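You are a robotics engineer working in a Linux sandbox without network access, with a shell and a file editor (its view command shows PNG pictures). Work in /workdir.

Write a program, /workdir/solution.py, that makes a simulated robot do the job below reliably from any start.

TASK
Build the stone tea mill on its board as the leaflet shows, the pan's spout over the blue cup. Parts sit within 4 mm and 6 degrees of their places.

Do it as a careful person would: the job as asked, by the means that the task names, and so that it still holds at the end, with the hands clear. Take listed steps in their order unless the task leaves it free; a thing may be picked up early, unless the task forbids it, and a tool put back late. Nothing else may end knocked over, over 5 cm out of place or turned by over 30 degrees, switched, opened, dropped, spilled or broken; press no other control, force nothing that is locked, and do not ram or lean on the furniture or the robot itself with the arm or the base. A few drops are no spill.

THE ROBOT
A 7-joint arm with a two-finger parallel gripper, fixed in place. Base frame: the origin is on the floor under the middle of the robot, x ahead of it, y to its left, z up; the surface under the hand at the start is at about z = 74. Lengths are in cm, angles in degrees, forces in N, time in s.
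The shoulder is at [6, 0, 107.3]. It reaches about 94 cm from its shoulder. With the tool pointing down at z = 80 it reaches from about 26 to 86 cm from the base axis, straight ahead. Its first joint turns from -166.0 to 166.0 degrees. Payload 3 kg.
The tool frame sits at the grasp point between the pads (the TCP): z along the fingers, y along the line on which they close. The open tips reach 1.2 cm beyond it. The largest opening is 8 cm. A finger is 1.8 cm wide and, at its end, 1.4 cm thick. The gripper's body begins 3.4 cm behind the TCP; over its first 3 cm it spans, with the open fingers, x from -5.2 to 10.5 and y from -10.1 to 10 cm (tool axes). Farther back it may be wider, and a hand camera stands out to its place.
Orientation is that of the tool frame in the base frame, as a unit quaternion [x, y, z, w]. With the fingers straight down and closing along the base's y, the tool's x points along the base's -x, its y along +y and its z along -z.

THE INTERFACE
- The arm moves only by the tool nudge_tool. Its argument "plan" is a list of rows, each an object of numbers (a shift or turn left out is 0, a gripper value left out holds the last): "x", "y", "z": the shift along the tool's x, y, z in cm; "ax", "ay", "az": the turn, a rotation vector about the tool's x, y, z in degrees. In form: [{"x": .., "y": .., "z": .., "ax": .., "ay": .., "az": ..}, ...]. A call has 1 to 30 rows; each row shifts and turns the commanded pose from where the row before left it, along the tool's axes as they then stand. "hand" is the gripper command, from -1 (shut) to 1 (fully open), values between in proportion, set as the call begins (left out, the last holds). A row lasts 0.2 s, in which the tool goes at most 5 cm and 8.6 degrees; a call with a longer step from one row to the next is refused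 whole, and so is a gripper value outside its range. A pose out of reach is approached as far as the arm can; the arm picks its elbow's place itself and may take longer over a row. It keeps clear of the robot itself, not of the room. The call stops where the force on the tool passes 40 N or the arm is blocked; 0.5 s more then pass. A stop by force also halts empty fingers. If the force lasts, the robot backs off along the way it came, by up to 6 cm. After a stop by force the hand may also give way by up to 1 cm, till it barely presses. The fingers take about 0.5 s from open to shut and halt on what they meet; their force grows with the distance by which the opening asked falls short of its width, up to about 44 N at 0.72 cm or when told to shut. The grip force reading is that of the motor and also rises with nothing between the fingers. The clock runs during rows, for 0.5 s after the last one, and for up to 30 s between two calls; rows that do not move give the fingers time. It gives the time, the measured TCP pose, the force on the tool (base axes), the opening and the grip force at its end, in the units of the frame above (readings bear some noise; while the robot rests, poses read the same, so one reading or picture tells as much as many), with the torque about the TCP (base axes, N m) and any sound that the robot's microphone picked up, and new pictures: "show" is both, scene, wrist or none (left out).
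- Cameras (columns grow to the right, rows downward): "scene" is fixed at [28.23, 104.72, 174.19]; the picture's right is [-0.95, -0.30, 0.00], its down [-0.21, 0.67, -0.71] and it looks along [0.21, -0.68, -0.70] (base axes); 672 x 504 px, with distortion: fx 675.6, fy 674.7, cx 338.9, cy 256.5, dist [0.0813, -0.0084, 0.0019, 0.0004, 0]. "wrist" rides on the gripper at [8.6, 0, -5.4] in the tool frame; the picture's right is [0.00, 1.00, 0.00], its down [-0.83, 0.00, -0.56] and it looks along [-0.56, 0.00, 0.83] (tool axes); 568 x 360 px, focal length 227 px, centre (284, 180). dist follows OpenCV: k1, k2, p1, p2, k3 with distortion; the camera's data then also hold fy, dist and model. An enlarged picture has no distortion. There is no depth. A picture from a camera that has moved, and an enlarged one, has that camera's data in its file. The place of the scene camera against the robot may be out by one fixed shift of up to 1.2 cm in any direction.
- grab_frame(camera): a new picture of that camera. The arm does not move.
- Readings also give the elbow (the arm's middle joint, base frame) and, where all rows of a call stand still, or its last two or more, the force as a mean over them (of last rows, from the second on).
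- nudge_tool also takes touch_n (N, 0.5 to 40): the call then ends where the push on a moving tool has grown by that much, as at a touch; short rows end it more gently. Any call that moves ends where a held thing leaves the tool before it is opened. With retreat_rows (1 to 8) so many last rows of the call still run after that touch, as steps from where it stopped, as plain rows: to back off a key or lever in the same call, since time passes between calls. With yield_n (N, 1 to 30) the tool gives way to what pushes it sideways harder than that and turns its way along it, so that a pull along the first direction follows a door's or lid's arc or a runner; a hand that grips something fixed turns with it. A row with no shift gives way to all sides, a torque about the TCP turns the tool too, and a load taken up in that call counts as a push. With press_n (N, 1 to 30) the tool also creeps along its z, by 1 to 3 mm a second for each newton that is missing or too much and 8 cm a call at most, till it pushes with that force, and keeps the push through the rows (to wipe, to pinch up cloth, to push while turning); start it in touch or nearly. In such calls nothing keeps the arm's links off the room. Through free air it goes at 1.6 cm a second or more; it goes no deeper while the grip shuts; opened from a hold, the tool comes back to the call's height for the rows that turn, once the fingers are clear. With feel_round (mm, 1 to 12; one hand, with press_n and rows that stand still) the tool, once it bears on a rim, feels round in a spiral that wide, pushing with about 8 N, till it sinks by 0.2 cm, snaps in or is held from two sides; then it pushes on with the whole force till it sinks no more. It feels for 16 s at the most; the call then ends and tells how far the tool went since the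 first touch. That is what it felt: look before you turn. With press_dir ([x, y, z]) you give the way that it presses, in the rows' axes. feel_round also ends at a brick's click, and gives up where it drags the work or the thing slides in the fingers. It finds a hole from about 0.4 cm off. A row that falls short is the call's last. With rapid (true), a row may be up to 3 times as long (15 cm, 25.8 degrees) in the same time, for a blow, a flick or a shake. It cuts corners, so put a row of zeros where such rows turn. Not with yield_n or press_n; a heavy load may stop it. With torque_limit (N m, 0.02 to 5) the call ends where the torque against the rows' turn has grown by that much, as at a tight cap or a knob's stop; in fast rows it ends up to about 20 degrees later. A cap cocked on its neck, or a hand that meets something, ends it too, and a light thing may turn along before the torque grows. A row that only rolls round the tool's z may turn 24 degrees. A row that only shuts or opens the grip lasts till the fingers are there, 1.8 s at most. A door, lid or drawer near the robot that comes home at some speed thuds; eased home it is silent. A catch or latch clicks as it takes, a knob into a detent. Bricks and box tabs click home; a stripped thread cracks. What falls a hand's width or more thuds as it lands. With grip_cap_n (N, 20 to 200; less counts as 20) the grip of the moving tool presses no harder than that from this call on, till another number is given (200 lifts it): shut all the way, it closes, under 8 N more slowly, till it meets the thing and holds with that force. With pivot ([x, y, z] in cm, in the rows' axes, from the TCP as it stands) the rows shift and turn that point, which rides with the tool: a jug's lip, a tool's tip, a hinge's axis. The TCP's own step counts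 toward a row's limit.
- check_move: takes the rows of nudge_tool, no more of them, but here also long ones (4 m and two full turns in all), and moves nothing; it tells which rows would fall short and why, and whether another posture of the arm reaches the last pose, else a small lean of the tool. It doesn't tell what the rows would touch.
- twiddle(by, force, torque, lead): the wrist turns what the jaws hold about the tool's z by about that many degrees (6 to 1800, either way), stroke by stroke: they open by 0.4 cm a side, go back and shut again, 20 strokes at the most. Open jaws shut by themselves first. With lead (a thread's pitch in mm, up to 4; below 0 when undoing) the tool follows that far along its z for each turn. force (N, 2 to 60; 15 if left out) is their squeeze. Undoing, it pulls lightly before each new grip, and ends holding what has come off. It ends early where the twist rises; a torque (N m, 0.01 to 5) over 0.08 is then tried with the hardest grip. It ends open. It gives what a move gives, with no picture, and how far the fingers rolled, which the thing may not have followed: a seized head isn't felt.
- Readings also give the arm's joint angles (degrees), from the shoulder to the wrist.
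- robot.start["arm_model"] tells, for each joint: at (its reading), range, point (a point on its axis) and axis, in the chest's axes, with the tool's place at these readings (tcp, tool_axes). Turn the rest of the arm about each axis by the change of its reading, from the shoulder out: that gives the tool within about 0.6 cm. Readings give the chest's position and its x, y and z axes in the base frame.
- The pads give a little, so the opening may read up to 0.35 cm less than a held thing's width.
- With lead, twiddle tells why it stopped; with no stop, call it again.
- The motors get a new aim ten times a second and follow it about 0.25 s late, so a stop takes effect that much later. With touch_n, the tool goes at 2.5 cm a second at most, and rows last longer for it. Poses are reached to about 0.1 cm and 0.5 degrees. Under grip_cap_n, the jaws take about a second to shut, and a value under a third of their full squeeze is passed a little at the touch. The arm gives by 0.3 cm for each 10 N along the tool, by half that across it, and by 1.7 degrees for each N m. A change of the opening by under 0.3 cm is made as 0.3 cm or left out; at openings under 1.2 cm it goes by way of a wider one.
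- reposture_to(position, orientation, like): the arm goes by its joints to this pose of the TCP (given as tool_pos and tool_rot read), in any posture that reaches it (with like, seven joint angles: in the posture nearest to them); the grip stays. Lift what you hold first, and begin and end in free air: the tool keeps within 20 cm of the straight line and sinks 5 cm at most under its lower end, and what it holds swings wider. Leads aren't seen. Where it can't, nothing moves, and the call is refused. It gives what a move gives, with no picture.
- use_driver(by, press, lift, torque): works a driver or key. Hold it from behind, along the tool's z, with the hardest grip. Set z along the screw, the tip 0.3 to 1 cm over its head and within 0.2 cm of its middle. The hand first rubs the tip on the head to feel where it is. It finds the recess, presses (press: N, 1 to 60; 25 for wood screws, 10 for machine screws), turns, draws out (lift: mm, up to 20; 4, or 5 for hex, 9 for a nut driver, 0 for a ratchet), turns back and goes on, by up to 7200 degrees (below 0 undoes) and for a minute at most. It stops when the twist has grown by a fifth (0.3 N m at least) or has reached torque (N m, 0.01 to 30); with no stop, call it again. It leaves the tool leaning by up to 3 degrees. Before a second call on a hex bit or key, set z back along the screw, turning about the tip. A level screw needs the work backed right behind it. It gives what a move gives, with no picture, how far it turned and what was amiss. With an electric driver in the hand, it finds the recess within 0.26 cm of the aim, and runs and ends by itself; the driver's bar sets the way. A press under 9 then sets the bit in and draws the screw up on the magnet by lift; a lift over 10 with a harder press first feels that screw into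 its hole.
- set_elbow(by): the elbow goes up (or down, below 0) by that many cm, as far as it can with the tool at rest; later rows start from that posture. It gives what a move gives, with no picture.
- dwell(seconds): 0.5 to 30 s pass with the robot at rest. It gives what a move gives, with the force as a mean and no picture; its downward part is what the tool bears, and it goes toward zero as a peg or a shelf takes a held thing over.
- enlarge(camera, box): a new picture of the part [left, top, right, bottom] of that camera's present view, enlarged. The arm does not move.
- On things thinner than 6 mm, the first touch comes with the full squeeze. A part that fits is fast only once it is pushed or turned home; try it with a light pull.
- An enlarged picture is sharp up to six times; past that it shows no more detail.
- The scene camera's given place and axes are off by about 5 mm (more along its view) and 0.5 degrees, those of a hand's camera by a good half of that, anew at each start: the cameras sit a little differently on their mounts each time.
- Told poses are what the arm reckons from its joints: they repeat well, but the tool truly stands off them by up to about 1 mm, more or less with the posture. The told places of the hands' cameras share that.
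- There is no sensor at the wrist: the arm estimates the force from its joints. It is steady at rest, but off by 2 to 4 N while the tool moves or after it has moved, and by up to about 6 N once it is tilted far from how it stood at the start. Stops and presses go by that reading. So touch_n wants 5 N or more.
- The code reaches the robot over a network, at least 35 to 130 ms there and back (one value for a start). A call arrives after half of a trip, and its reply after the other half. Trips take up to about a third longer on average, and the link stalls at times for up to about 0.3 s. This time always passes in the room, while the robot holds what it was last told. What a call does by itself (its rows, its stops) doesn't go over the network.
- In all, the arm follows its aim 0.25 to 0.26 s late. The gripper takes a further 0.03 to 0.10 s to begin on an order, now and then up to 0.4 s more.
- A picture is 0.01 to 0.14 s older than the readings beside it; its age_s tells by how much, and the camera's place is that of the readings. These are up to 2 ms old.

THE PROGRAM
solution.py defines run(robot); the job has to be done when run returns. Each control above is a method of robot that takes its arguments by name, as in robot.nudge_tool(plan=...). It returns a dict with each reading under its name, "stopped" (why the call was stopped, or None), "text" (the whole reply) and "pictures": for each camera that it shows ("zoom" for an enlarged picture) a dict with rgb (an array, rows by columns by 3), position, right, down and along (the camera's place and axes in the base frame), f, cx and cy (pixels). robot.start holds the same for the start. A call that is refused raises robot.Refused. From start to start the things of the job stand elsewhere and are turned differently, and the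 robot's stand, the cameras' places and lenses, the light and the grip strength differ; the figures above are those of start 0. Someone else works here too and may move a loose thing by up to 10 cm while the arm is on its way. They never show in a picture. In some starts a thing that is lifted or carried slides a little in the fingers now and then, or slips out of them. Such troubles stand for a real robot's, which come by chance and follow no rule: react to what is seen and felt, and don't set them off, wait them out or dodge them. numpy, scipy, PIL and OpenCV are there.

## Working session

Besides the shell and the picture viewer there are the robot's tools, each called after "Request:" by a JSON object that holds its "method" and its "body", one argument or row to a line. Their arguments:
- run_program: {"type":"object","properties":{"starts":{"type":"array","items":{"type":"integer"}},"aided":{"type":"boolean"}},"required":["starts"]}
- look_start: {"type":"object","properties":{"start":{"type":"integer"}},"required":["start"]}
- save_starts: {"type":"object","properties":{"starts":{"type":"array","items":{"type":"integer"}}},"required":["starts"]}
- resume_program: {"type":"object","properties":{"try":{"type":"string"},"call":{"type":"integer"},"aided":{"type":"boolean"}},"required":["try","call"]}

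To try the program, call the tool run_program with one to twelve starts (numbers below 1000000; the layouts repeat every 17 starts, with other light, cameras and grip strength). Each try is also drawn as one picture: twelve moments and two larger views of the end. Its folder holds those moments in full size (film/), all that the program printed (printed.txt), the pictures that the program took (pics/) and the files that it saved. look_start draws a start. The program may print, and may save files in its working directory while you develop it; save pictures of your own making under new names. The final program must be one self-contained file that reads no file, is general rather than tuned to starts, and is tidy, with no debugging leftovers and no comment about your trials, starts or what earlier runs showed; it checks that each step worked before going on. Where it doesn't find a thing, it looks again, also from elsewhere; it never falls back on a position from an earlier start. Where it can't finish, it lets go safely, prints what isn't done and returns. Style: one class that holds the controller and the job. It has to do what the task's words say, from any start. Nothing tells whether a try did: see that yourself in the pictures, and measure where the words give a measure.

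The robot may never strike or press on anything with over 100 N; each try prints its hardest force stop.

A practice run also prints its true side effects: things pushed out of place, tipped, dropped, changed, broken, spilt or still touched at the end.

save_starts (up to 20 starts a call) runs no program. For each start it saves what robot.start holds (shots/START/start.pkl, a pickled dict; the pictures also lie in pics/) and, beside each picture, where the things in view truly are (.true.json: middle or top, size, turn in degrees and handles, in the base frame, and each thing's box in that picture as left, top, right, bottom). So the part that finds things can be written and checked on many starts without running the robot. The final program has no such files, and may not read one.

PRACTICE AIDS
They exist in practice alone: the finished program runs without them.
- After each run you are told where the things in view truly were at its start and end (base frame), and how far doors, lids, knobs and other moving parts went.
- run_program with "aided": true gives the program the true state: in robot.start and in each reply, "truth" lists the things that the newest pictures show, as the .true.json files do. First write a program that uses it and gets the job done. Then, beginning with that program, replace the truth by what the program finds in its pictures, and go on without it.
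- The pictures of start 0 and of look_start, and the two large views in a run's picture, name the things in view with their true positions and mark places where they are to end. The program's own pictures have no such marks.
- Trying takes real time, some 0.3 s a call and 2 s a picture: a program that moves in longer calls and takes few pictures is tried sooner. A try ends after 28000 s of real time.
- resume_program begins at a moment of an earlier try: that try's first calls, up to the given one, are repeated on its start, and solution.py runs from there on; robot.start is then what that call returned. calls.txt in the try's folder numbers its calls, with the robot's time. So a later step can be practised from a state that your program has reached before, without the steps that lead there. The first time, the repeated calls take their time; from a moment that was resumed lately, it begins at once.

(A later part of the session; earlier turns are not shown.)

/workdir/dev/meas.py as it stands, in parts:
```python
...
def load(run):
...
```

View /workdir/m.png

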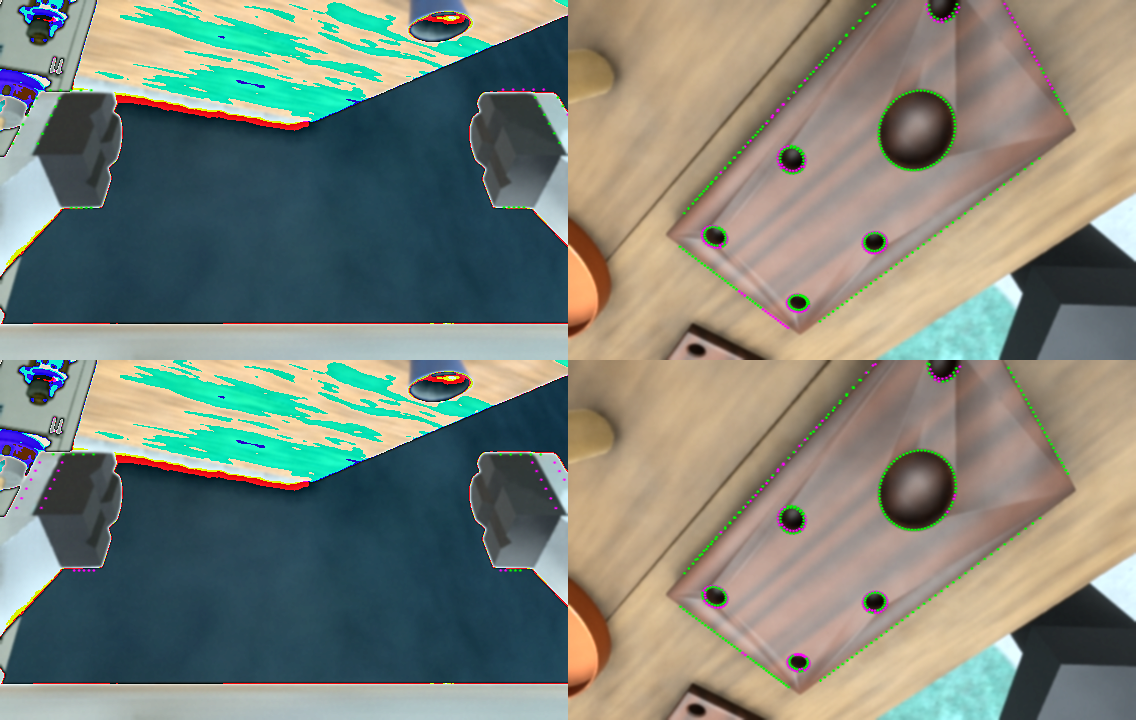

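```bash
cd /workdir; ls; ls dev src runs; cat src/a_geom.py
```

```text
dev
m.png
m2.png
mont.py
pics
runs
shots
solution.py
src
start0
dev:
base.py
core.py
m1.py
m2.py
m3.py
meas.py
mount5.npy
t1.py
viz.py

runs:
002_start0
003_start13
004_start13
005_start5
006_start5
007_start5
008_start5

src:
a_geom.py
b_things.py
c_vision.py
"""Build the stone tea mill on its board, in the order of the leaflet.

Every thing is known by its shape.  The wrist camera, calibrated on the fingers
and the board, finds things by colour and measures them by their edges: on the
table, in the fingers and on the mill.  Each part is gripped where the hand has
room, measured again over its seat, put in by touch and then checked.
Lengths are in cm, angles in degrees, forces in N; poses are 4 x 4 matrices.
"""
from types import SimpleNamespace as Record

import cv2
import numpy as np
from scipy.spatial.transform import Rotation


# ---------------------------------------------------------------- poses

def frame(rot=None, pos=(0, 0, 0)):
    pose = np.eye(4)
    if rot is not None:
        pose[:3, :3] = rot
    pose[:3, 3] = pos
    return pose


def shift(x=0, y=0, z=0):
    return frame(pos=(x, y, z))


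def turn(axis, degrees):
    return frame(Rotation.from_euler(axis, degrees, degrees=True).as_matrix())


def inv(pose):
    return frame(pose[:3, :3].T, -pose[:3, :3].T @ pose[:3, 3])


def apply(pose, pts):
    return np.asarray(pts, float) @ pose[:3, :3].T + pose[:3, 3]


def from_twist(v):
    """The pose that a shift and a rotation vector stand for."""
    return frame(Rotation.from_rotvec(v[3:], degrees=True).as_matrix(), v[:3])


def to_twist(pose):
    return np.r_[pose[:3, 3], Rotation.from_matrix(pose[:3, :3]).as_rotvec(degrees=True)]


def apart(a, b):
    """Distance and angle between two poses."""
    v = to_twist(inv(a) @ b)
    return np.linalg.norm(v[:3]), np.linalg.norm(v[3:])


def wrap(angle, low=-180):
    return (angle - low) % 360 + low


def heading(v):
    return np.degrees(np.arctan2(v[1], v[0]))


def yaw_of(pose):
    """The turn about the vertical that is left when the lean is taken out."""
    return heading((pose[0, 0] + pose[1, 1], pose[1, 0] - pose[0, 1]))


def lean_of(pose):
    return np.degrees(np.arccos(np.clip(pose[2, 2], -1, 1)))


def unit(v):
    return v / (np.linalg.norm(v, axis=-1, keepdims=True) + 1e-9)


# ---------------------------------------------------------------- shapes

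def lathe(*profile, at=(0, 0)):
    """A turned body from (radius, height) pairs, bottom up."""
    r, z = np.array(profile, float).T
    return Record(r=r, z=z, at=at,
                  lo=np.r_[np.subtract(at, r.max()), z[0]], hi=np.r_[np.add(at, r.max()), z[-1]])


def block(*limits):
    """A box from its x, y and z limits."""
    lo, hi = np.sort(np.array(limits, float), axis=1).T
    return Record(r=None, lo=lo, hi=hi)


def outside(bodies, pts):
    """Roughly how far points lie outside of a set of bodies; negative inside."""
    x, y, z = np.moveaxis(pts, -1, 0)
    gap = np.full(x.shape, np.inf)
    for body in bodies:
        if body.r is None:
            side = np.maximum(np.maximum(body.lo[0] - x, x - body.hi[0]),
                              np.maximum(body.lo[1] - y, y - body.hi[1]))
        else:
            side = np.hypot(x - body.at[0], y - body.at[1]) - np.interp(z, body.z, body.r)
        gap = np.minimum(gap, np.maximum(side, np.maximum(body.lo[2] - z, z - body.hi[2])))
    return gap


def outside_shape(shape, pts):
    return np.maximum(outside(shape.solid, pts), -outside(shape.hollow, pts))


def ring(radius, z, at=(0, 0), span=(0, 360)):
    """Edge points (place and direction) round a level circle."""
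    a = np.radians(np.linspace(*span, int(np.clip(30 * radius, 20, 80)), endpoint=False))
    c, s = np.cos(a), np.sin(a)
    return np.c_[at[0] + radius * c, at[1] + radius * s, z + 0 * a, -s, c, 0 * a]


def line(a, b):
    """Edge points (place and direction) along a straight edge, short of its ends."""
    a, b = np.array(a, float), np.array(b, float)
    count = int(np.clip(np.linalg.norm(b - a) / 0.22, 5, 40))
    share = np.linspace(0.1, 0.9, count)[:, None]
    return np.c_[a + share * (b - a), unit(b - a) + 0 * share]


def loop(*corners):
    return np.vstack([line(a, b) for a, b in zip(corners, corners[1:] + corners[:1])])


def rectangle(x0, x1, y0, y1, z):
    return loop((x0, y0, z), (x1, y0, z), (x1, y1, z), (x0, y1, z))


def lattice(lo, hi, step):
    axes = [np.linspace(a, b, int(np.ceil((b - a) / step)) + 1) for a, b in zip(lo, hi)]
    return np.stack(np.meshgrid(*axes, indexing='ij'), -1).reshape(-1, len(axes))


def make_shape(solid, edges, hollow=()):
    """Solid bodies less hollow ones, with the edges that show in a picture."""
    lo = np.min([body.lo for body in solid], axis=0)
    hi = np.max([body.hi for body in solid], axis=0)
    return Record(solid=solid, hollow=hollow, edges=np.vstack(edges), lo=lo, hi=hi,
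                  middle=(lo + hi) / 2, radius=np.linalg.norm(hi - lo) / 2, skin=None)


def skin_of(shape):
    """Points that cover the surface of a shape."""
    if shape.skin is None:
        pts = lattice(shape.lo, shape.hi, 0.25)
        shape.skin = pts[np.abs(outside_shape(shape, pts)) < 0.13]
    return shape.skin


def contour(body, eye):
    """Edge points where the curved side of a turned body leaves the sight of an eye."""
    r, z = np.r_[0, body.r, 0], np.r_[body.z[0], body.z, body.z[-1]]
    dr, dz = np.diff(r), np.diff(z)
    reach, bearing = np.hypot(*eye[:2]) + 1e-9, np.arctan2(eye[1], eye[0])
    limit = (r[:-1] * dz + (eye[2] - z[:-1]) * dr) / (reach * np.maximum(dz, 1e-9))
    edges = [np.zeros((0, 6))]
    for i in np.flatnonzero((np.abs(limit) < 1) & (dz > 0.6)):
        for a in bearing + np.arccos(limit[i]) * np.array([-1, 1]):
            edges.append(line(*[(r[j] * np.cos(a), r[j] * np.sin(a), z[j]) for j in (i, i + 1)]))
    for i in range(1, len(r) - 1):
        rim = ring(r[i], z[i])
        facing = rim[:, :2] @ eye[:2] / (r[i] * reach)
        edges.append(rim[(facing > limit[i - 1]) != (facing > limit[i])])
    return np.vstack(edges)


def hidden(shape, pts, eye):
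    """Which points a shape hides from an eye, all in the shape's frame."""
    ray = unit(eye - pts)
    with np.errstate(divide='ignore', invalid='ignore'):
        ends = np.stack([(shape.lo - pts) / ray, (shape.hi - pts) / ray])
    first = np.maximum(ends.min(0).max(1), 0.12)
    last = np.minimum(ends.max(0).min(1), np.linalg.norm(eye - pts, axis=1))
    cut = last > first
    if cut.any():
        along = first[cut, None] + np.linspace(0, 1, 60) ** 1.5 * (last - first)[cut, None]
        probes = pts[cut, None] + along[..., None] * ray[cut, None]
        cut[cut] = (outside_shape(shape, probes) < -0.03).any(1)
    return cut
```

```bash
cd /workdir; cat src/b_things.py; cat src/c_vision.py
```

```text
# ---------------------------------------------------------------- the things

CORNERS = [(4, 4), (-4, 4), (4, -4), (-4, -4)]     # of the legs, about the mill's axis
MILL_AT, CUP_AT, BRUSH_AT = (-5.75, 0), (5.05, 0), (9.95, 4.2)
LEGS_AT = [(MILL_AT[0] + x, y) for x, y in CORNERS]
RACK_HOLES = [(-10, 0.8), (-6, 0.8), (-2, 0.8), (2, 0.8), (6, 0.6), (10, 0.8)]
SOCKET_Z, SOCKET_DEPTH, CRANK_TIP = 2.1, 2.3, 5.22

BOARD = make_shape(
    [block((-12.25, 12.25), (-6.5, 6.5), (0, 2.4))],
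    [rectangle(-12.24, 12.24, -6.49, 6.49, 2.35), rectangle(-12.25, 12.25, -6.5, 6.5, 0.03),
     ring(2.3, 2.4, CUP_AT)]
    + [ring(r, z, at) for at in LEGS_AT + [BRUSH_AT] for r, z in ((0.86, 2.4), (0.735, 2.28))],
    [lathe((0.735, 1), (0.735, 2.28), (0.86, 2.4), (0.86, 3), at=at) for at in LEGS_AT + [BRUSH_AT]]
    + [lathe((2.2, 1.6), (2.3, 2.4), (2.3, 3), at=CUP_AT)])
RACK = make_shape(
    [block((-12.2, 12.2), (-2.2, 2.2), (0, 2))],
    [rectangle(-12.2, 12.2, -2.17, 2.17, 1.95), rectangle(-12.2, 12.2, -2.2, 2.2, 0.03)]
    + [ring(r, 2, (x, 0)) for x, r in RACK_HOLES],
    [lathe((r, 0.6), (r, 3), at=(x, 0)) for x, r in RACK_HOLES])
LEAFLET = make_shape(
    [block((-21, 21), (-0.3, 0), (0, 32.4))],
    [loop((-21, -0.3, 0), (21, -0.3, 0), (21, -0.3, 32.4), (-21, -0.3, 32.4))])
LEG = make_shape(
    [lathe((0.56, 0), (0.7, 0.25), (0.7, 1.299), (1.155, 1.3), (1.155, 7.3), (0.7, 7.301),
           (0.7, 8.35), (0.56, 8.6))],
    [ring(1.155, 1.3), ring(1.155, 7.3), ring(0.7, 1.3), ring(0.7, 7.3),
     ring(0.56, 0), ring(0.56, 8.6)])
SEAT = make_shape(
    [lathe((0.9, 1.4), (0.9, 3.3), (0.72, 3.6)), block((-5.6, 5.6), (-5.6, 5.6), (0, 1.4))],
    [rectangle(-5.59, 5.59, -5.59, 5.59, 1.35), rectangle(-5.6, 5.6, -5.6, 5.6, 0.03),
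     ring(0.9, 1.4), ring(0.72, 3.6)]
    + [ring(r, z, at) for at in CORNERS for r, z in ((0.89, 1.4), (0.735, 1.24))],
    [lathe((0.735, -1), (0.735, 1.24), (0.89, 1.4), (0.89, 2), at=at) for at in CORNERS])
CUP = make_shape(
    [lathe((1.93, 0), (2.3, 2.4), (2.81, 4.95))],
    [ring(2.81, 4.95), ring(2.57, 4.95)],
    [lathe((1.7, 0.5), (2.57, 4.95), (2.57, 6))])
PAN = make_shape(
    [lathe((6.82, 0), (6.82, 2.1)), block((0, 9.8), (-1.35, 1.35), (0, 2.1))],
    [ring(6.62, 0.38, span=(12, 348)), ring(0.93, 0.4), line((9.8, -1.15, 0.38), (9.8, 1.15, 0.38))]
    + [line((6.8, side * y, z), (9.8, side * y, z)) for side in (-1, 1)
       for y, z in ((1.35, 0), (1.35, 2.1), (1.15, 0.38))]
    + [line((9.8, y, 0), (9.8, y, 2.1)) for y in (-1.35, 1.35)],
    [lathe((6.62, 0.4), (6.62, 3)), lathe((0.93, -1), (0.93, 1)),
     block((0, 11), (-1.15, 1.15), (0.4, 3))])
BED = make_shape(
    [lathe((4.5, 0.1), (4.5, 3.18), (1.34, 3.181), (1.34, 5.38), (1.11, 5.7))],
    [ring(4.5, 3.18), ring(1.34, 3.2), ring(1.11, 5.7)])
RUNNER = make_shape(
    [lathe((4.5, 0.15), (4.5, 3.98), (4.3, 4.2))],
    [ring(1.65, 4.2), ring(1.45, 4.0),
     loop(*[(4.46, y, SOCKET_Z + z) for y, z in ((-0.62, -0.62), (0.62, -0.62),
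                                                 (0.62, 0.62), (-0.62, 0.62))])],
    [lathe((1.45, -1), (1.45, 4.0), (1.65, 4.2), (1.65, 5))])
CRANK = make_shape(
    [block((-1.28, 1.42), (-1.1, 1.1), (0, 1.2)), block((0, CRANK_TIP), (-0.6, 0.6), (0, 1.2))],
    [ring(0.51, 1.08)]
    + [line((x0, side * y0, z), (x1, side * y1, z)) for z in (0.02, 1.17) for side in (-1, 1)
       for x0, y0, x1, y1 in ((-1.28, 0, -1.28, 1.1), (-1.28, 1.09, 1.42, 1.09),
                              (1.42, 0.6, 4.95, 0.6), (CRANK_TIP, 0, CRANK_TIP, 0.45))],
    [lathe((0.51, -1), (0.51, 1.08), (0.62, 1.2), (0.62, 2))])
HANDLE = make_shape(
    [lathe((0.35, 0), (0.44, 0.15), (0.44, 1.199), (0.79, 1.2), (0.935, 4.0), (0.845, 5.18),
           (0.505, 5.6))],
    [ring(0.79, 1.2), ring(0.505, 5.6)])
HOPPER = make_shape(
    [lathe((1.22, 0), (1.38, 0.2), (1.38, 1.199), (2.0, 1.2), (2.8, 2.42), (2.8, 3.57))],
    [ring(2.8, 3.57), ring(2.56, 3.57), ring(2.55, 2.52), ring(1.08, 1.37)],
    [lathe((1.08, -1), (1.08, 1.37), (2.55, 2.52), (2.56, 4))])
BRUSH = make_shape(
    [lathe((0.55, 0), (0.65, 0.2), (0.65, 5.97), (0.72, 5.971), (0.72, 7.2), (1.21, 9.6),
           (0.92, 10.3))],
    [ring(0.72, 5.97), ring(0.72, 7.2), ring(0.92, 10.3)])

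# The parts in the leaflet's order.
#   on, home: the thing that takes the part, and the part's pose in that thing's frame
#   entry:    how deep it goes in;  faces: how many turns of it look alike (0: all)
#   hold:     where the grasp point lies in it;  width, gap: the opening on it and round it
PARTS = {
    **{f'leg {i + 1}': Record(
        shape=LEG, on='board', home=shift(*at, 1.1), entry=1.3, faces=0,
        hold=(0, 0, 6.1), width=2.3, gap=4.2) for i, at in enumerate(LEGS_AT)},
    'seat': Record(
        shape=SEAT, on='board', home=shift(*MILL_AT, 8.4), entry=1.3, faces=4,
        hold=(0, 0, 2.8), width=1.8, gap=3.6),
    'cup': Record(
        shape=CUP, on='board', home=shift(*CUP_AT, 1.6), entry=0.8, faces=0,
        hold=(0, 0, 4.3), width=5.6, gap=7.2),
    'pan': Record(
        shape=PAN, on='seat', home=shift(z=1.4), entry=2.2, faces=1,
        hold=(0, 6.68, 1.8), width=0.25, gap=1.8),
    'bed stone': Record(
        shape=BED, on='seat', home=shift(z=1.8), entry=1.8, faces=0,
        hold=(0, 0, 4.6), width=2.7, gap=4.6),
    'runner stone': Record(
        shape=RUNNER, on='bed stone', home=shift(z=3.2) @ turn('z', -90), entry=2.5, faces=1,
        hold=(0, 2.8, 3.9), width=3.35, gap=4.3),
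    'crank arm': Record(
        shape=CRANK, on='runner stone', entry=SOCKET_DEPTH, faces=1,
        home=shift(4.5 - SOCKET_DEPTH + CRANK_TIP, 0, SOCKET_Z - 0.6) @ turn('z', 180),
        hold=(0, 0, 1.35), width=2.2, gap=3.6),
    'crank handle': Record(
        shape=HANDLE, on='crank arm', home=shift(), entry=1.2, faces=0,
        hold=(0, 0, 3.8), width=1.85, gap=3.4),
    'hopper': Record(
        shape=HOPPER, on='runner stone', home=shift(z=3), entry=1.2, faces=0,
        hold=(0, 0, 3.1), width=5.6, gap=7.2),
    'brush': Record(
        shape=BRUSH, on='board', home=shift(*BRUSH_AT, 1), entry=1.4, faces=0,
        hold=(0, 0, 7.3), width=1.6, gap=3.8),
}


# ---------------------------------------------------------------- the hand

DOWN = turn('y', 180)                   # the tool pointing down, its camera looking along +x
MOUNT = shift(8.6, 0, -5.5) @ turn('y', -34.22) @ turn('z', 90)      # the told camera
WRIST_F, WRIST_SIZE = 226.8, np.array([568, 360])
YAW_RANGE = (-108, 198)                 # of the tool against the arm's direction
BODY = [block((-2.2, 2.2), (-10.2, 10.2), (-5, -3.4)),
        block((-3.2, 3.2), (-10.4, 10.4), (-12, -5)),
        block((-5.3, 0), (-3, 3), (-10, -4.6)),
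        block((6.7, 10.6), (-1.9, 1.9), (-9, -4.4)),
        block((0, 9), (-1.2, 1.2), (-12, -7)),
        block((-5.5, 5.5), (-5.5, 5.5), (-30, -10.5))]


def fingers(opening):
    """The two fingers at an opening, in the tool's frame."""
    solid, edges = [], []
    for side in (-1, 1):
        def y(depth):
            return side * (opening / 2 + depth)
        solid += [block((-0.92, 0.92), (y(0), y(1.35)), (-0.7, 1.1)),
                  block((-1.1, 1.1), (y(0.45), y(2.0)), (-1.5, -0.6)),
                  block((-1.1, 1.1), (y(0.9), y(2.7)), (-3.4, -1.5))]
        edges += [line((0.88, y(0.15), 0.88), (0.88, y(1.2), 0.88)),
                  line((-0.88, y(0.1), -0.62), (-0.88, y(0.6), -0.62)),
                  line((0.88, y(0.82), -0.55), (0.88, y(0.83), 0.8)),
                  line((0.88, y(1.28), -0.55), (0.88, y(1.29), 0.8))]
    return make_shape(solid, edges)


def hull(bodies, step):
    """Points on the faces of some boxes."""
    grids = [lattice(body.lo, body.hi, step) for body in bodies]
    return np.vstack([pts[outside([body], pts) > -1e-6] for body, pts in zip(bodies, grids)])


BODY_POINTS = np.vstack([hull(BODY[:-1], 0.8), hull(BODY[-1:], 2)])
PALM = make_shape([block((-2, 2), (-10, 10), (-10, -3.5))], [np.zeros((0, 6))])


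# ---------------------------------------------------------------- measuring in pictures

OPPONENT = np.array([[1 / 3, 1.5, 0.6], [1 / 3, -1.5, 0.6], [1 / 3, 0, -1.2]], np.float32)


def make_view(picture, opening):
    """A wrist picture as brightness and two colour channels, with its gradients and place."""
    rgb = np.asarray(picture['rgb'], np.float32)
    colour = np.log(cv2.GaussianBlur(rgb, (0, 0), 1.0) + 25) @ OPPONENT
    gx, gy = (cv2.Sobel(colour, cv2.CV_32F, *way, scale=1 / 8) for way in ((1, 0), (0, 1)))
    axes = np.column_stack([picture['right'], picture['down'], picture['along']])
    tool = frame(Rotation.from_matrix(axes).as_matrix(), picture['position']) @ inv(MOUNT)
    return Record(colour=colour, gx=gx, gy=gy, size=np.array(rgb.shape[1::-1]),
                  noise=float(np.median(np.sqrt((gx ** 2 + gy ** 2).sum(2)))),
                  f=picture['f'], centre=np.array([picture['cx'], picture['cy']]) - 0.5,
                  tool=tool, pose=tool @ MOUNT, hand=[(fingers(opening), tool), (PALM, tool)])


def project(view, pts):
    """Pixels and depths of points."""
    local = apply(inv(view.pose), pts)
    depth = np.maximum(local[..., 2], 1e-3)
    return local[..., :2] / depth[..., None] * view.f + view.centre, depth


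def in_picture(view, pixels, border=3):
    return ((pixels > border) & (pixels < view.size - 1 - border)).all(-1)


def sample(image, pixels):
    pixels = pixels.astype(np.float32)
    return cv2.remap(image, pixels[..., 0], pixels[..., 1], cv2.INTER_LINEAR)


def in_sight(view, pts, things):
    """Which points show in a view past the hand and some (shape, pose) pairs."""
    seen = in_picture(view, project(view, pts)[0])
    for shape, pose in things + view.hand:
        if seen.any():
            back = inv(pose)
            seen[seen] = ~hidden(shape, apply(back, pts[seen]), apply(back, view.pose[:3, 3]))
    return seen


def edges_in_sight(view, shape, pose, others):
    edges = shape.edges
    if shape.solid[0].r is not None:
        edges = np.vstack([edges, contour(shape.solid[0], apply(inv(pose), view.pose[:3, 3]))])
    return edges[in_sight(view, apply(pose, edges[:, :3]), [(shape, pose)] + others)]


def match_edges(view, pose, edges, tolerance):
    """Pair edge points with the nearest clear edges of a picture.

    Gives the points, the direction in which the picture measures each of them,
    how far each is off that way, and how good each match is (0 to 1).
    """
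    pts = apply(pose, edges[:, :3])
    pixels, depth = project(view, pts)
    along = unit(project(view, pts + 0.01 * edges[:, 3:] @ pose[:3, :3].T)[0] - pixels)
    across = along[:, ::-1] * (-1, 1)
    scale = view.f / depth
    width = np.maximum(tolerance * scale, 0.7)
    reach = int(min(2.5 * np.median(width), 45)) + 2
    steps = np.arange(-reach, reach + 1.0)
    track = pixels[:, None] + steps[:, None] * across[:, None]
    gx, gy = (sum(sample(g, track + k * along[:, None]) for k in (-2, 0, 2)) / 3
              for g in (view.gx, view.gy))
    rise, askew = (np.linalg.norm(gx * way[:, None, :1] + gy * way[:, None, 1:], axis=2)
                   for way in (across, along))
    before, here, after = rise[:, :-2], rise[:, 1:-1], rise[:, 2:]
    peak = (here > before) & (here >= after) & (here > 2 * askew[:, 1:-1])
    at = steps[1:-1] + peak * 0.5 * (before - after) / np.minimum(before - 2 * here + after, -1e-9)
    clear = peak * here ** 2 / (here ** 2 + (3 * view.noise + 0.006) ** 2)
    score = clear * np.exp(-0.5 * (at / width[:, None]) ** 2)
    best = np.arange(len(pts)), score.argmax(1)
    slope = -(across * (pixels - view.centre)).sum(1) / view.f
    return pts, np.c_[across, slope] @ view.pose[:3, :3].T, at[best] / scale, score[best]


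def leverage(axes, pts, ways):
    """How far a twist of a frame moves points along given directions."""
    ways = ways @ axes[:3, :3]
    return np.c_[ways, np.radians(np.cross(apply(inv(axes), pts), ways))]


def fit(shape, pose, views, slack, others=(), axes=None, reach=0.5, finest=0.03):
    """Move a shape from a guessed pose onto its edges in some views.

    slack tells how far it may be off along and about the axes (level ones through
    its middle, unless given), reach how far the edges are sought at first.
    Gives the pose, the share of its edges found (quality) and how many show (count).
    """
    if axes is None:
        axes = frame(pos=apply(pose, shape.middle))
    stiffness = 1 / np.maximum(slack, 1e-4) ** 2
    local, moved = inv(axes) @ pose, np.zeros(6)
    rounds = int(np.ceil(np.log(reach / finest) / np.log(1.45))) + 1
    for i, tolerance in enumerate([*np.geomspace(reach, finest, rounds), finest, finest]):
        if i in (0, rounds // 2 + 1):
            shown = [(view, edges_in_sight(view, shape, pose, list(others))) for view in views]
        matches = [match_edges(view, pose, edges, tolerance)
                   for view, edges in shown if len(edges) > 5]
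        if not matches:
            return Record(pose=pose, quality=0.0, count=0)
        pts, ways, off, score = (np.concatenate(column) for column in zip(*matches))
        rows = leverage(frame(axes[:3, :3], apply(axes, moved[:3])), pts, ways)
        weight = score / (0.1 ** 2 + tolerance ** 2)
        moved += np.linalg.solve(rows.T @ (rows * weight[:, None]) + np.diag(stiffness),
                                 rows.T @ (weight * off) - stiffness * moved)
        pose = axes @ from_twist(moved) @ local
    return Record(pose=pose, quality=float(score.mean()), count=len(score))


def calibrate(views, finger_view, board, mount, others):
    """The camera's true place on the tool and the board's pose, from both their edges."""
    stiffness = np.diag(1 / np.array([1, 1, 1, 1, 1, 1, 2, 2, 2, 1e-3, 1e-3, 5]) ** 2)
    for tolerance in (0.5, 0.4, 0.3, 0.2, 0.15, 0.1, 0.08, 0.06, 0.05, 0.04, 0.04):
        normal, pull = stiffness.copy(), np.zeros(12)
        for view in views + [finger_view]:
            view.pose = view.tool @ mount
            if view is finger_view:
                pts, ways, off, score = match_edges(view, view.tool, view.hand[0][0].edges,
                                                    tolerance / 2)
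                weight, on_board = 30 * score, np.zeros((len(pts), 6))
            else:
                edges = edges_in_sight(view, BOARD, board, others)
                pts, ways, off, weight = match_edges(view, board, edges, tolerance)
                on_board = leverage(board, pts, ways)
            rows = np.c_[-leverage(view.pose, pts, ways), on_board]
            normal += rows.T @ (rows * weight[:, None]) / 0.1 ** 2
            pull += rows.T @ (weight * off) / 0.1 ** 2
        step = np.linalg.solve(normal, pull)
        mount, board = mount @ from_twist(step[:6]), board @ from_twist(step[6:])
    return mount, board
```

```bash
cd /workdir; cat dev/base.py; cat dev/viz.py; cat dev/t1.py; cat mont.py
```

```text
import numpy as np, pickle, time
from scipy.spatial.transform import Rotation as Ro
np.set_printoptions(precision=3,suppress=True,linewidth=200)
class Log:
    def __init__(s,robot):
        s._r=robot; s.start=robot.start; s.Refused=robot.Refused; s._log=[]; s._n=0; s._rec('start',{},robot.start)
    def _rec(s,name,kw,r):
        e={k:v for k,v in r.items() if k!='pictures'}
        e['pictures']={c:{k:v for k,v in p.items() if k!='rgb'} for c,p in (r.get('pictures') or {}).items()}
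        e['call']=name; e['kw']=kw; e['n']=s._n; s._n+=1
        s._log.append(e)
    def __getattr__(s,name):
        f=getattr(s._r,name)
        def g(**kw):
            r=f(**kw); s._rec(name,kw,r); return r
        return g
    def save(s): pickle.dump(s._log,open('log.pkl','wb'))
def down(yaw,tilt=0):
    return (Ro.from_euler('z',yaw,degrees=True)*Ro.from_quat([0,1,0,0])*Ro.from_euler('y',tilt,degrees=True)).as_matrix()
class B:
    def __init__(s,robot):
        s.r=robot; s.upd(robot.start)
    def upd(s,r):
        s.last=r; s.p=np.array(r['tool_pos']); s.R=Ro.from_quat(r['tool_rot']).as_matrix(); return r
    def go(s,p,R=None,step=4,via=None,**kw):
        R=s.R if R is None else R; p=np.array(p,float)
        rv=Ro.from_matrix(s.R.T@R).as_rotvec()
        n=int(max(1,np.ceil(np.linalg.norm(p-s.p)/step),np.ceil(np.degrees(np.linalg.norm(rv))/8)))
        rows=[];Rc=s.R
        for i in range(n):
            d=Rc.T@(p-s.p)/n; a=np.degrees(rv)/n
            rows.append(dict(x=d[0],y=d[1],z=d[2],ax=a[0],ay=a[1],az=a[2])); Rc=Rc@Ro.from_rotvec(rv/n).as_matrix()
        rows=[{k:float(v) for k,v in r.items()} for r in rows]
        for i in range(0,n,30):
            r=s.upd(s.r.nudge_tool(plan=rows[i:i+30],**kw))
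            if r['stopped']: print('stopped',r['stopped']); break
        s.err=(s.p-p,np.degrees(Ro.from_matrix(s.R@R.T).as_rotvec()))
        return r
import glob,json,pickle,time
from PIL import Image
np.set_printoptions(precision=3,suppress=True,linewidth=200)
def pic(f):
    p=json.load(open(f[:-4]+'.json')); p['rgb']=np.array(Image.open(f).convert('RGB')); return p
def rgb_of(v): return np.clip(np.exp(v.colour@np.linalg.inv(OPPONENT))-25,0,255).astype(np.uint8)
def overlay(v,items,tol=.04,im=None,gain=1.0):
    im=np.clip(rgb_of(v)*gain,0,255).astype(np.uint8) if im is None else im
    for shape,pose,others in items:
        e=shape.edges if others is None else edges_in_sight(v,shape,pose,others)
        if len(e)<2: continue
        pts,ways,off,sc=match_edges(v,pose,e,tol)
        for a,s in zip(project(v,pts)[0],sc): cv2.circle(im,tuple(int(c) for c in np.round(a*16)),11,(0,255,0) if s>.3 else (255,0,255),-1,cv2.LINE_AA,4)
    return im
def sheet(ims,out='/workdir/m.png',cols=3):
    ims=list(ims)
    while len(ims)%cols: ims.append(ims[0]*0)
    Image.fromarray(np.vstack([np.hstack(ims[i:i+cols]) for i in range(0,len(ims),cols)])).save(out)
exec(''.join(open(f'/workdir/src/{n}.py').read() for n in('a_geom','b_things','c_vision'))); exec(open('/workdir/dev/viz.py').read())
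fs=sorted(glob.glob('runs/006_start5/pics/*zoom.png'))
V=[make_view(pic(f),8) for f in fs if 84<=int(f[-12:-9])<=103]
F=make_view(pic('runs/007_start5/pics/051_zoom.png'),7.99)
m,b=calibrate(V[2:],F,shift(27.3,40,74)@turn('z',-44),MOUNT,[])
ims=[overlay(F,[(*F.hand[0],None)],gain=2),overlay(V[4],[(BOARD,b,[])],gain=1.5)]
M=np.load('dev/mount5.npy'); m2=shift(*M[:3])@MOUNT@from_twist(np.r_[0,0,0,M[3:]]); F.pose=F.tool@m2; V[4].pose=V[4].tool@m2
ims+=[overlay(F,[(*F.hand[0],None)],gain=2),overlay(V[4],[(BOARD,shift(27.02,40.165,74)@turn('z',-45.1),[])],gain=1.5)]
sheet(ims,cols=2)
import sys
from PIL import Image, ImageDraw
def mont(files,out,cols=3,w=None):
    ims=[Image.open(f).convert('RGB') for f in files]
    if w: ims=[i.resize((w,int(i.height*w/i.width)),Image.LANCZOS) for i in ims]
    W=max(i.width for i in ims);H=max(i.height for i in ims)
    rows=(len(ims)+cols-1)//cols
    m=Image.new('RGB',(W*cols,H*rows))
    for k,i in enumerate(ims):
        d=ImageDraw.Draw(i); d.text((2,2),'/'.join(files[k].split('/')[-3:]),fill=(255,255,0))
        m.paste(i,((k%cols)*W,(k//cols)*H))
    m.save(out)
if __name__=='__main__':
    mont(sys.argv[4:],sys.argv[1],int(sys.argv[2]),int(sys.argv[3]) or None)
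```

View /workdir/start0/pics/000_scene.png

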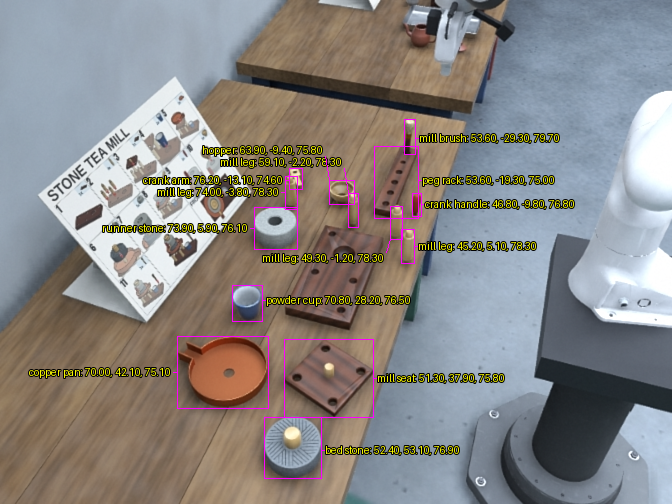

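```bash
cd /workdir; ls runs/*/pics | head -150 | tr '\n' ' '; python mont.py m.png 4 480 shots/{1,2,3,4,6,7,8,9,10,11,12,14}/pics/*scene.png
```

```text
runs/002_start0/pics: 000_scene.json 000_scene.png 000_wrist.json 000_wrist.png 001_zoom.json 001_zoom.png 002_zoom.json 002_zoom.png 003_zoom.json 003_zoom.png 004_zoom.json 004_zoom.png 005_zoom.json 005_zoom.png 006_zoom.json 006_zoom.png 007_zoom.json 007_zoom.png 008_zoom.json 008_zoom.png 009_zoom.json 009_zoom.png 010_zoom.json 010_zoom.png 011_zoom.json 011_zoom.png  runs/003_start13/pics: 000_scene.json 000_scene.png 000_wrist.json 000_wrist.png  runs/004_start13/pics: 000_scene.json 000_scene.png 000_wrist.json 000_wrist.png 001_zoom.json 001_zoom.png 002_zoom.json 002_zoom.png 003_zoom.json 003_zoom.png 004_zoom.json 004_zoom.png 005_zoom.json 005_zoom.png 006_zoom.json 006_zoom.png 007_zoom.json 007_zoom.png 008_zoom.json 008_zoom.png 009_zoom.json 009_zoom.png 010_zoom.json 010_zoom.png 011_zoom.json 011_zoom.png 012_zoom.json 012_zoom.png 013_zoom.json 013_zoom.png 014_zoom.json 014_zoom.png 015_zoom.json 015_zoom.png 016_zoom.json 016_zoom.png 017_zoom.json 017_zoom.png  runs/005_start5/pics: 000_scene.json 000_scene.png 000_wrist.json 000_wrist.png 003_wrist.json 003_wrist.png 004_zoom.json 004_zoom.png 007_wrist.json 007_wrist.png 008_zoom.json 008_zoom.png 010_wrist.json 010_wrist.png 011_zoom.json 011_zoom.png 014_wrist.json 014_wrist.png 015_zoom.json 015_zoom.png 017_wrist.json 017_wrist.png 018_zoom.json 018_zoom.png 021_wrist.json 021_wrist.png 022_zoom.json 022_zoom.png 024_wrist.json 024_wrist.png 025_zoom.json 025_zoom.png 026_zoom.json 026_zoom.png 027_zoom.json 027_zoom.png 028_wrist.json 028_wrist.png 029_wrist.json 029_wrist.png 031_wrist.json 031_wrist.png 032_wrist.json 032_wrist.png 033_zoom.json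 033_zoom.png 039_wrist.json 039_wrist.png 040_zoom.json 040_zoom.png 043_wrist.json 043_wrist.png 045_zoom.json 045_zoom.png 048_wrist.json 048_wrist.png 050_zoom.json 050_zoom.png 053_wrist.json 053_wrist.png 054_zoom.json 054_zoom.png 058_wrist.json 058_wrist.png 059_zoom.json 059_zoom.png  runs/006_start5/pics: 000_scene.json 000_scene.png 000_wrist.json 000_wrist.png 003_zoom.json 003_zoom.png 006_zoom.json 
```

View /workdir/m.png

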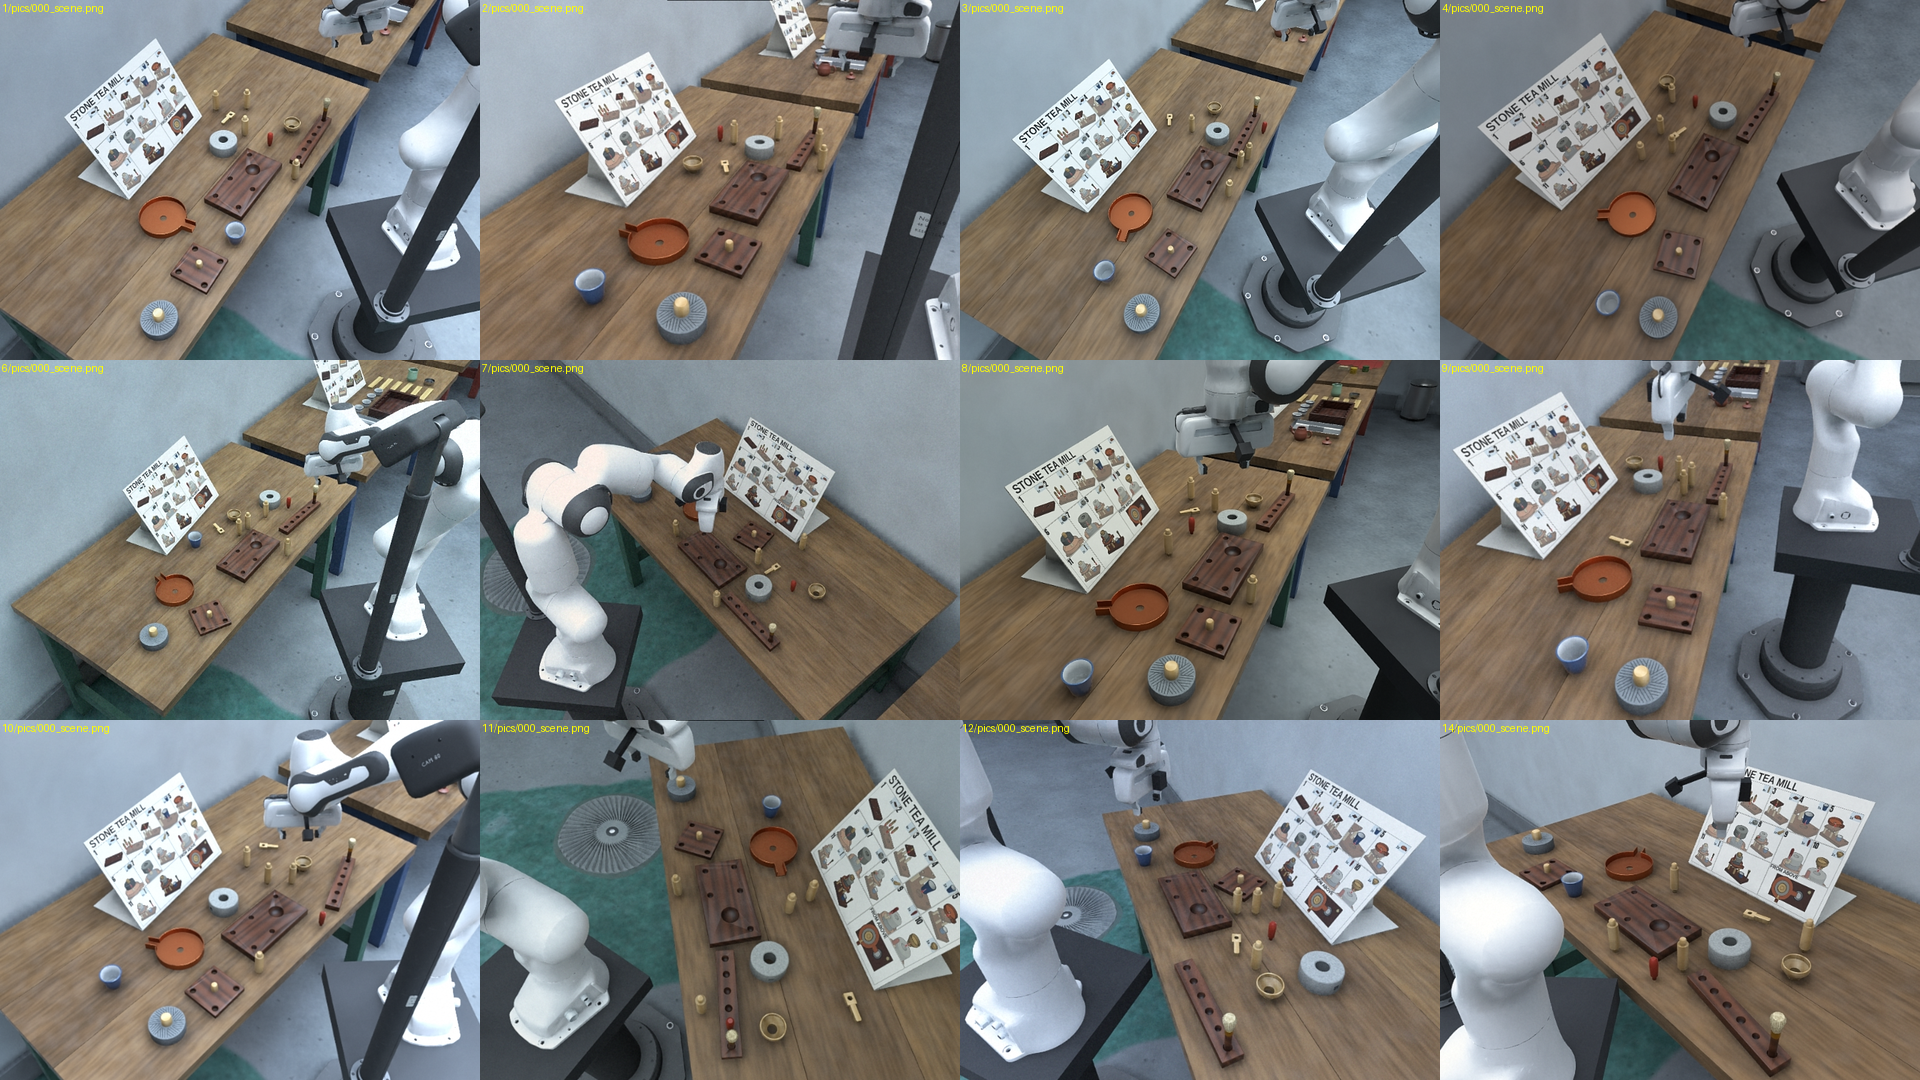

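```bash
cd /workdir; python mont.py m.png 3 0 runs/005_start5/pics/{003,007,010,014}_wrist.png shots/7/pics/000_wrist.png shots/11/pics/000_wrist.png; python - <<'E'
import pickle,numpy as np
for s in range(17):
    st=pickle.load(open(f'/workdir/shots/{s}/start.pkl','rb'))
    p=st['pictures']['scene']; o=np.array(p['position']); a=np.array(p['along']); t=o+a*(74-o[2])/a[2]
    import json
    T=json.load(open(f'/workdir/shots/{s}/pics/000_scene.true.json'))
    T=T if isinstance(T,list) else T.get('things',T)
    b=[x for x in T if x['name']=='mill board'][0]
    print(s,np.round(st['tool_pos'],0),np.round(st['tool_rot'],2),'aim',t[:2].round(0),'board',b['centre'],b['yaw'],st['pictures']['wrist']['f'])
print({k:(v if k not in('pictures','text','arm_model') else '...') for k,v in st.items()})
E
```

```text
Traceback (most recent call last):
  File "<stdin>", line 8, in <module>
IndexError: list index out of range
```

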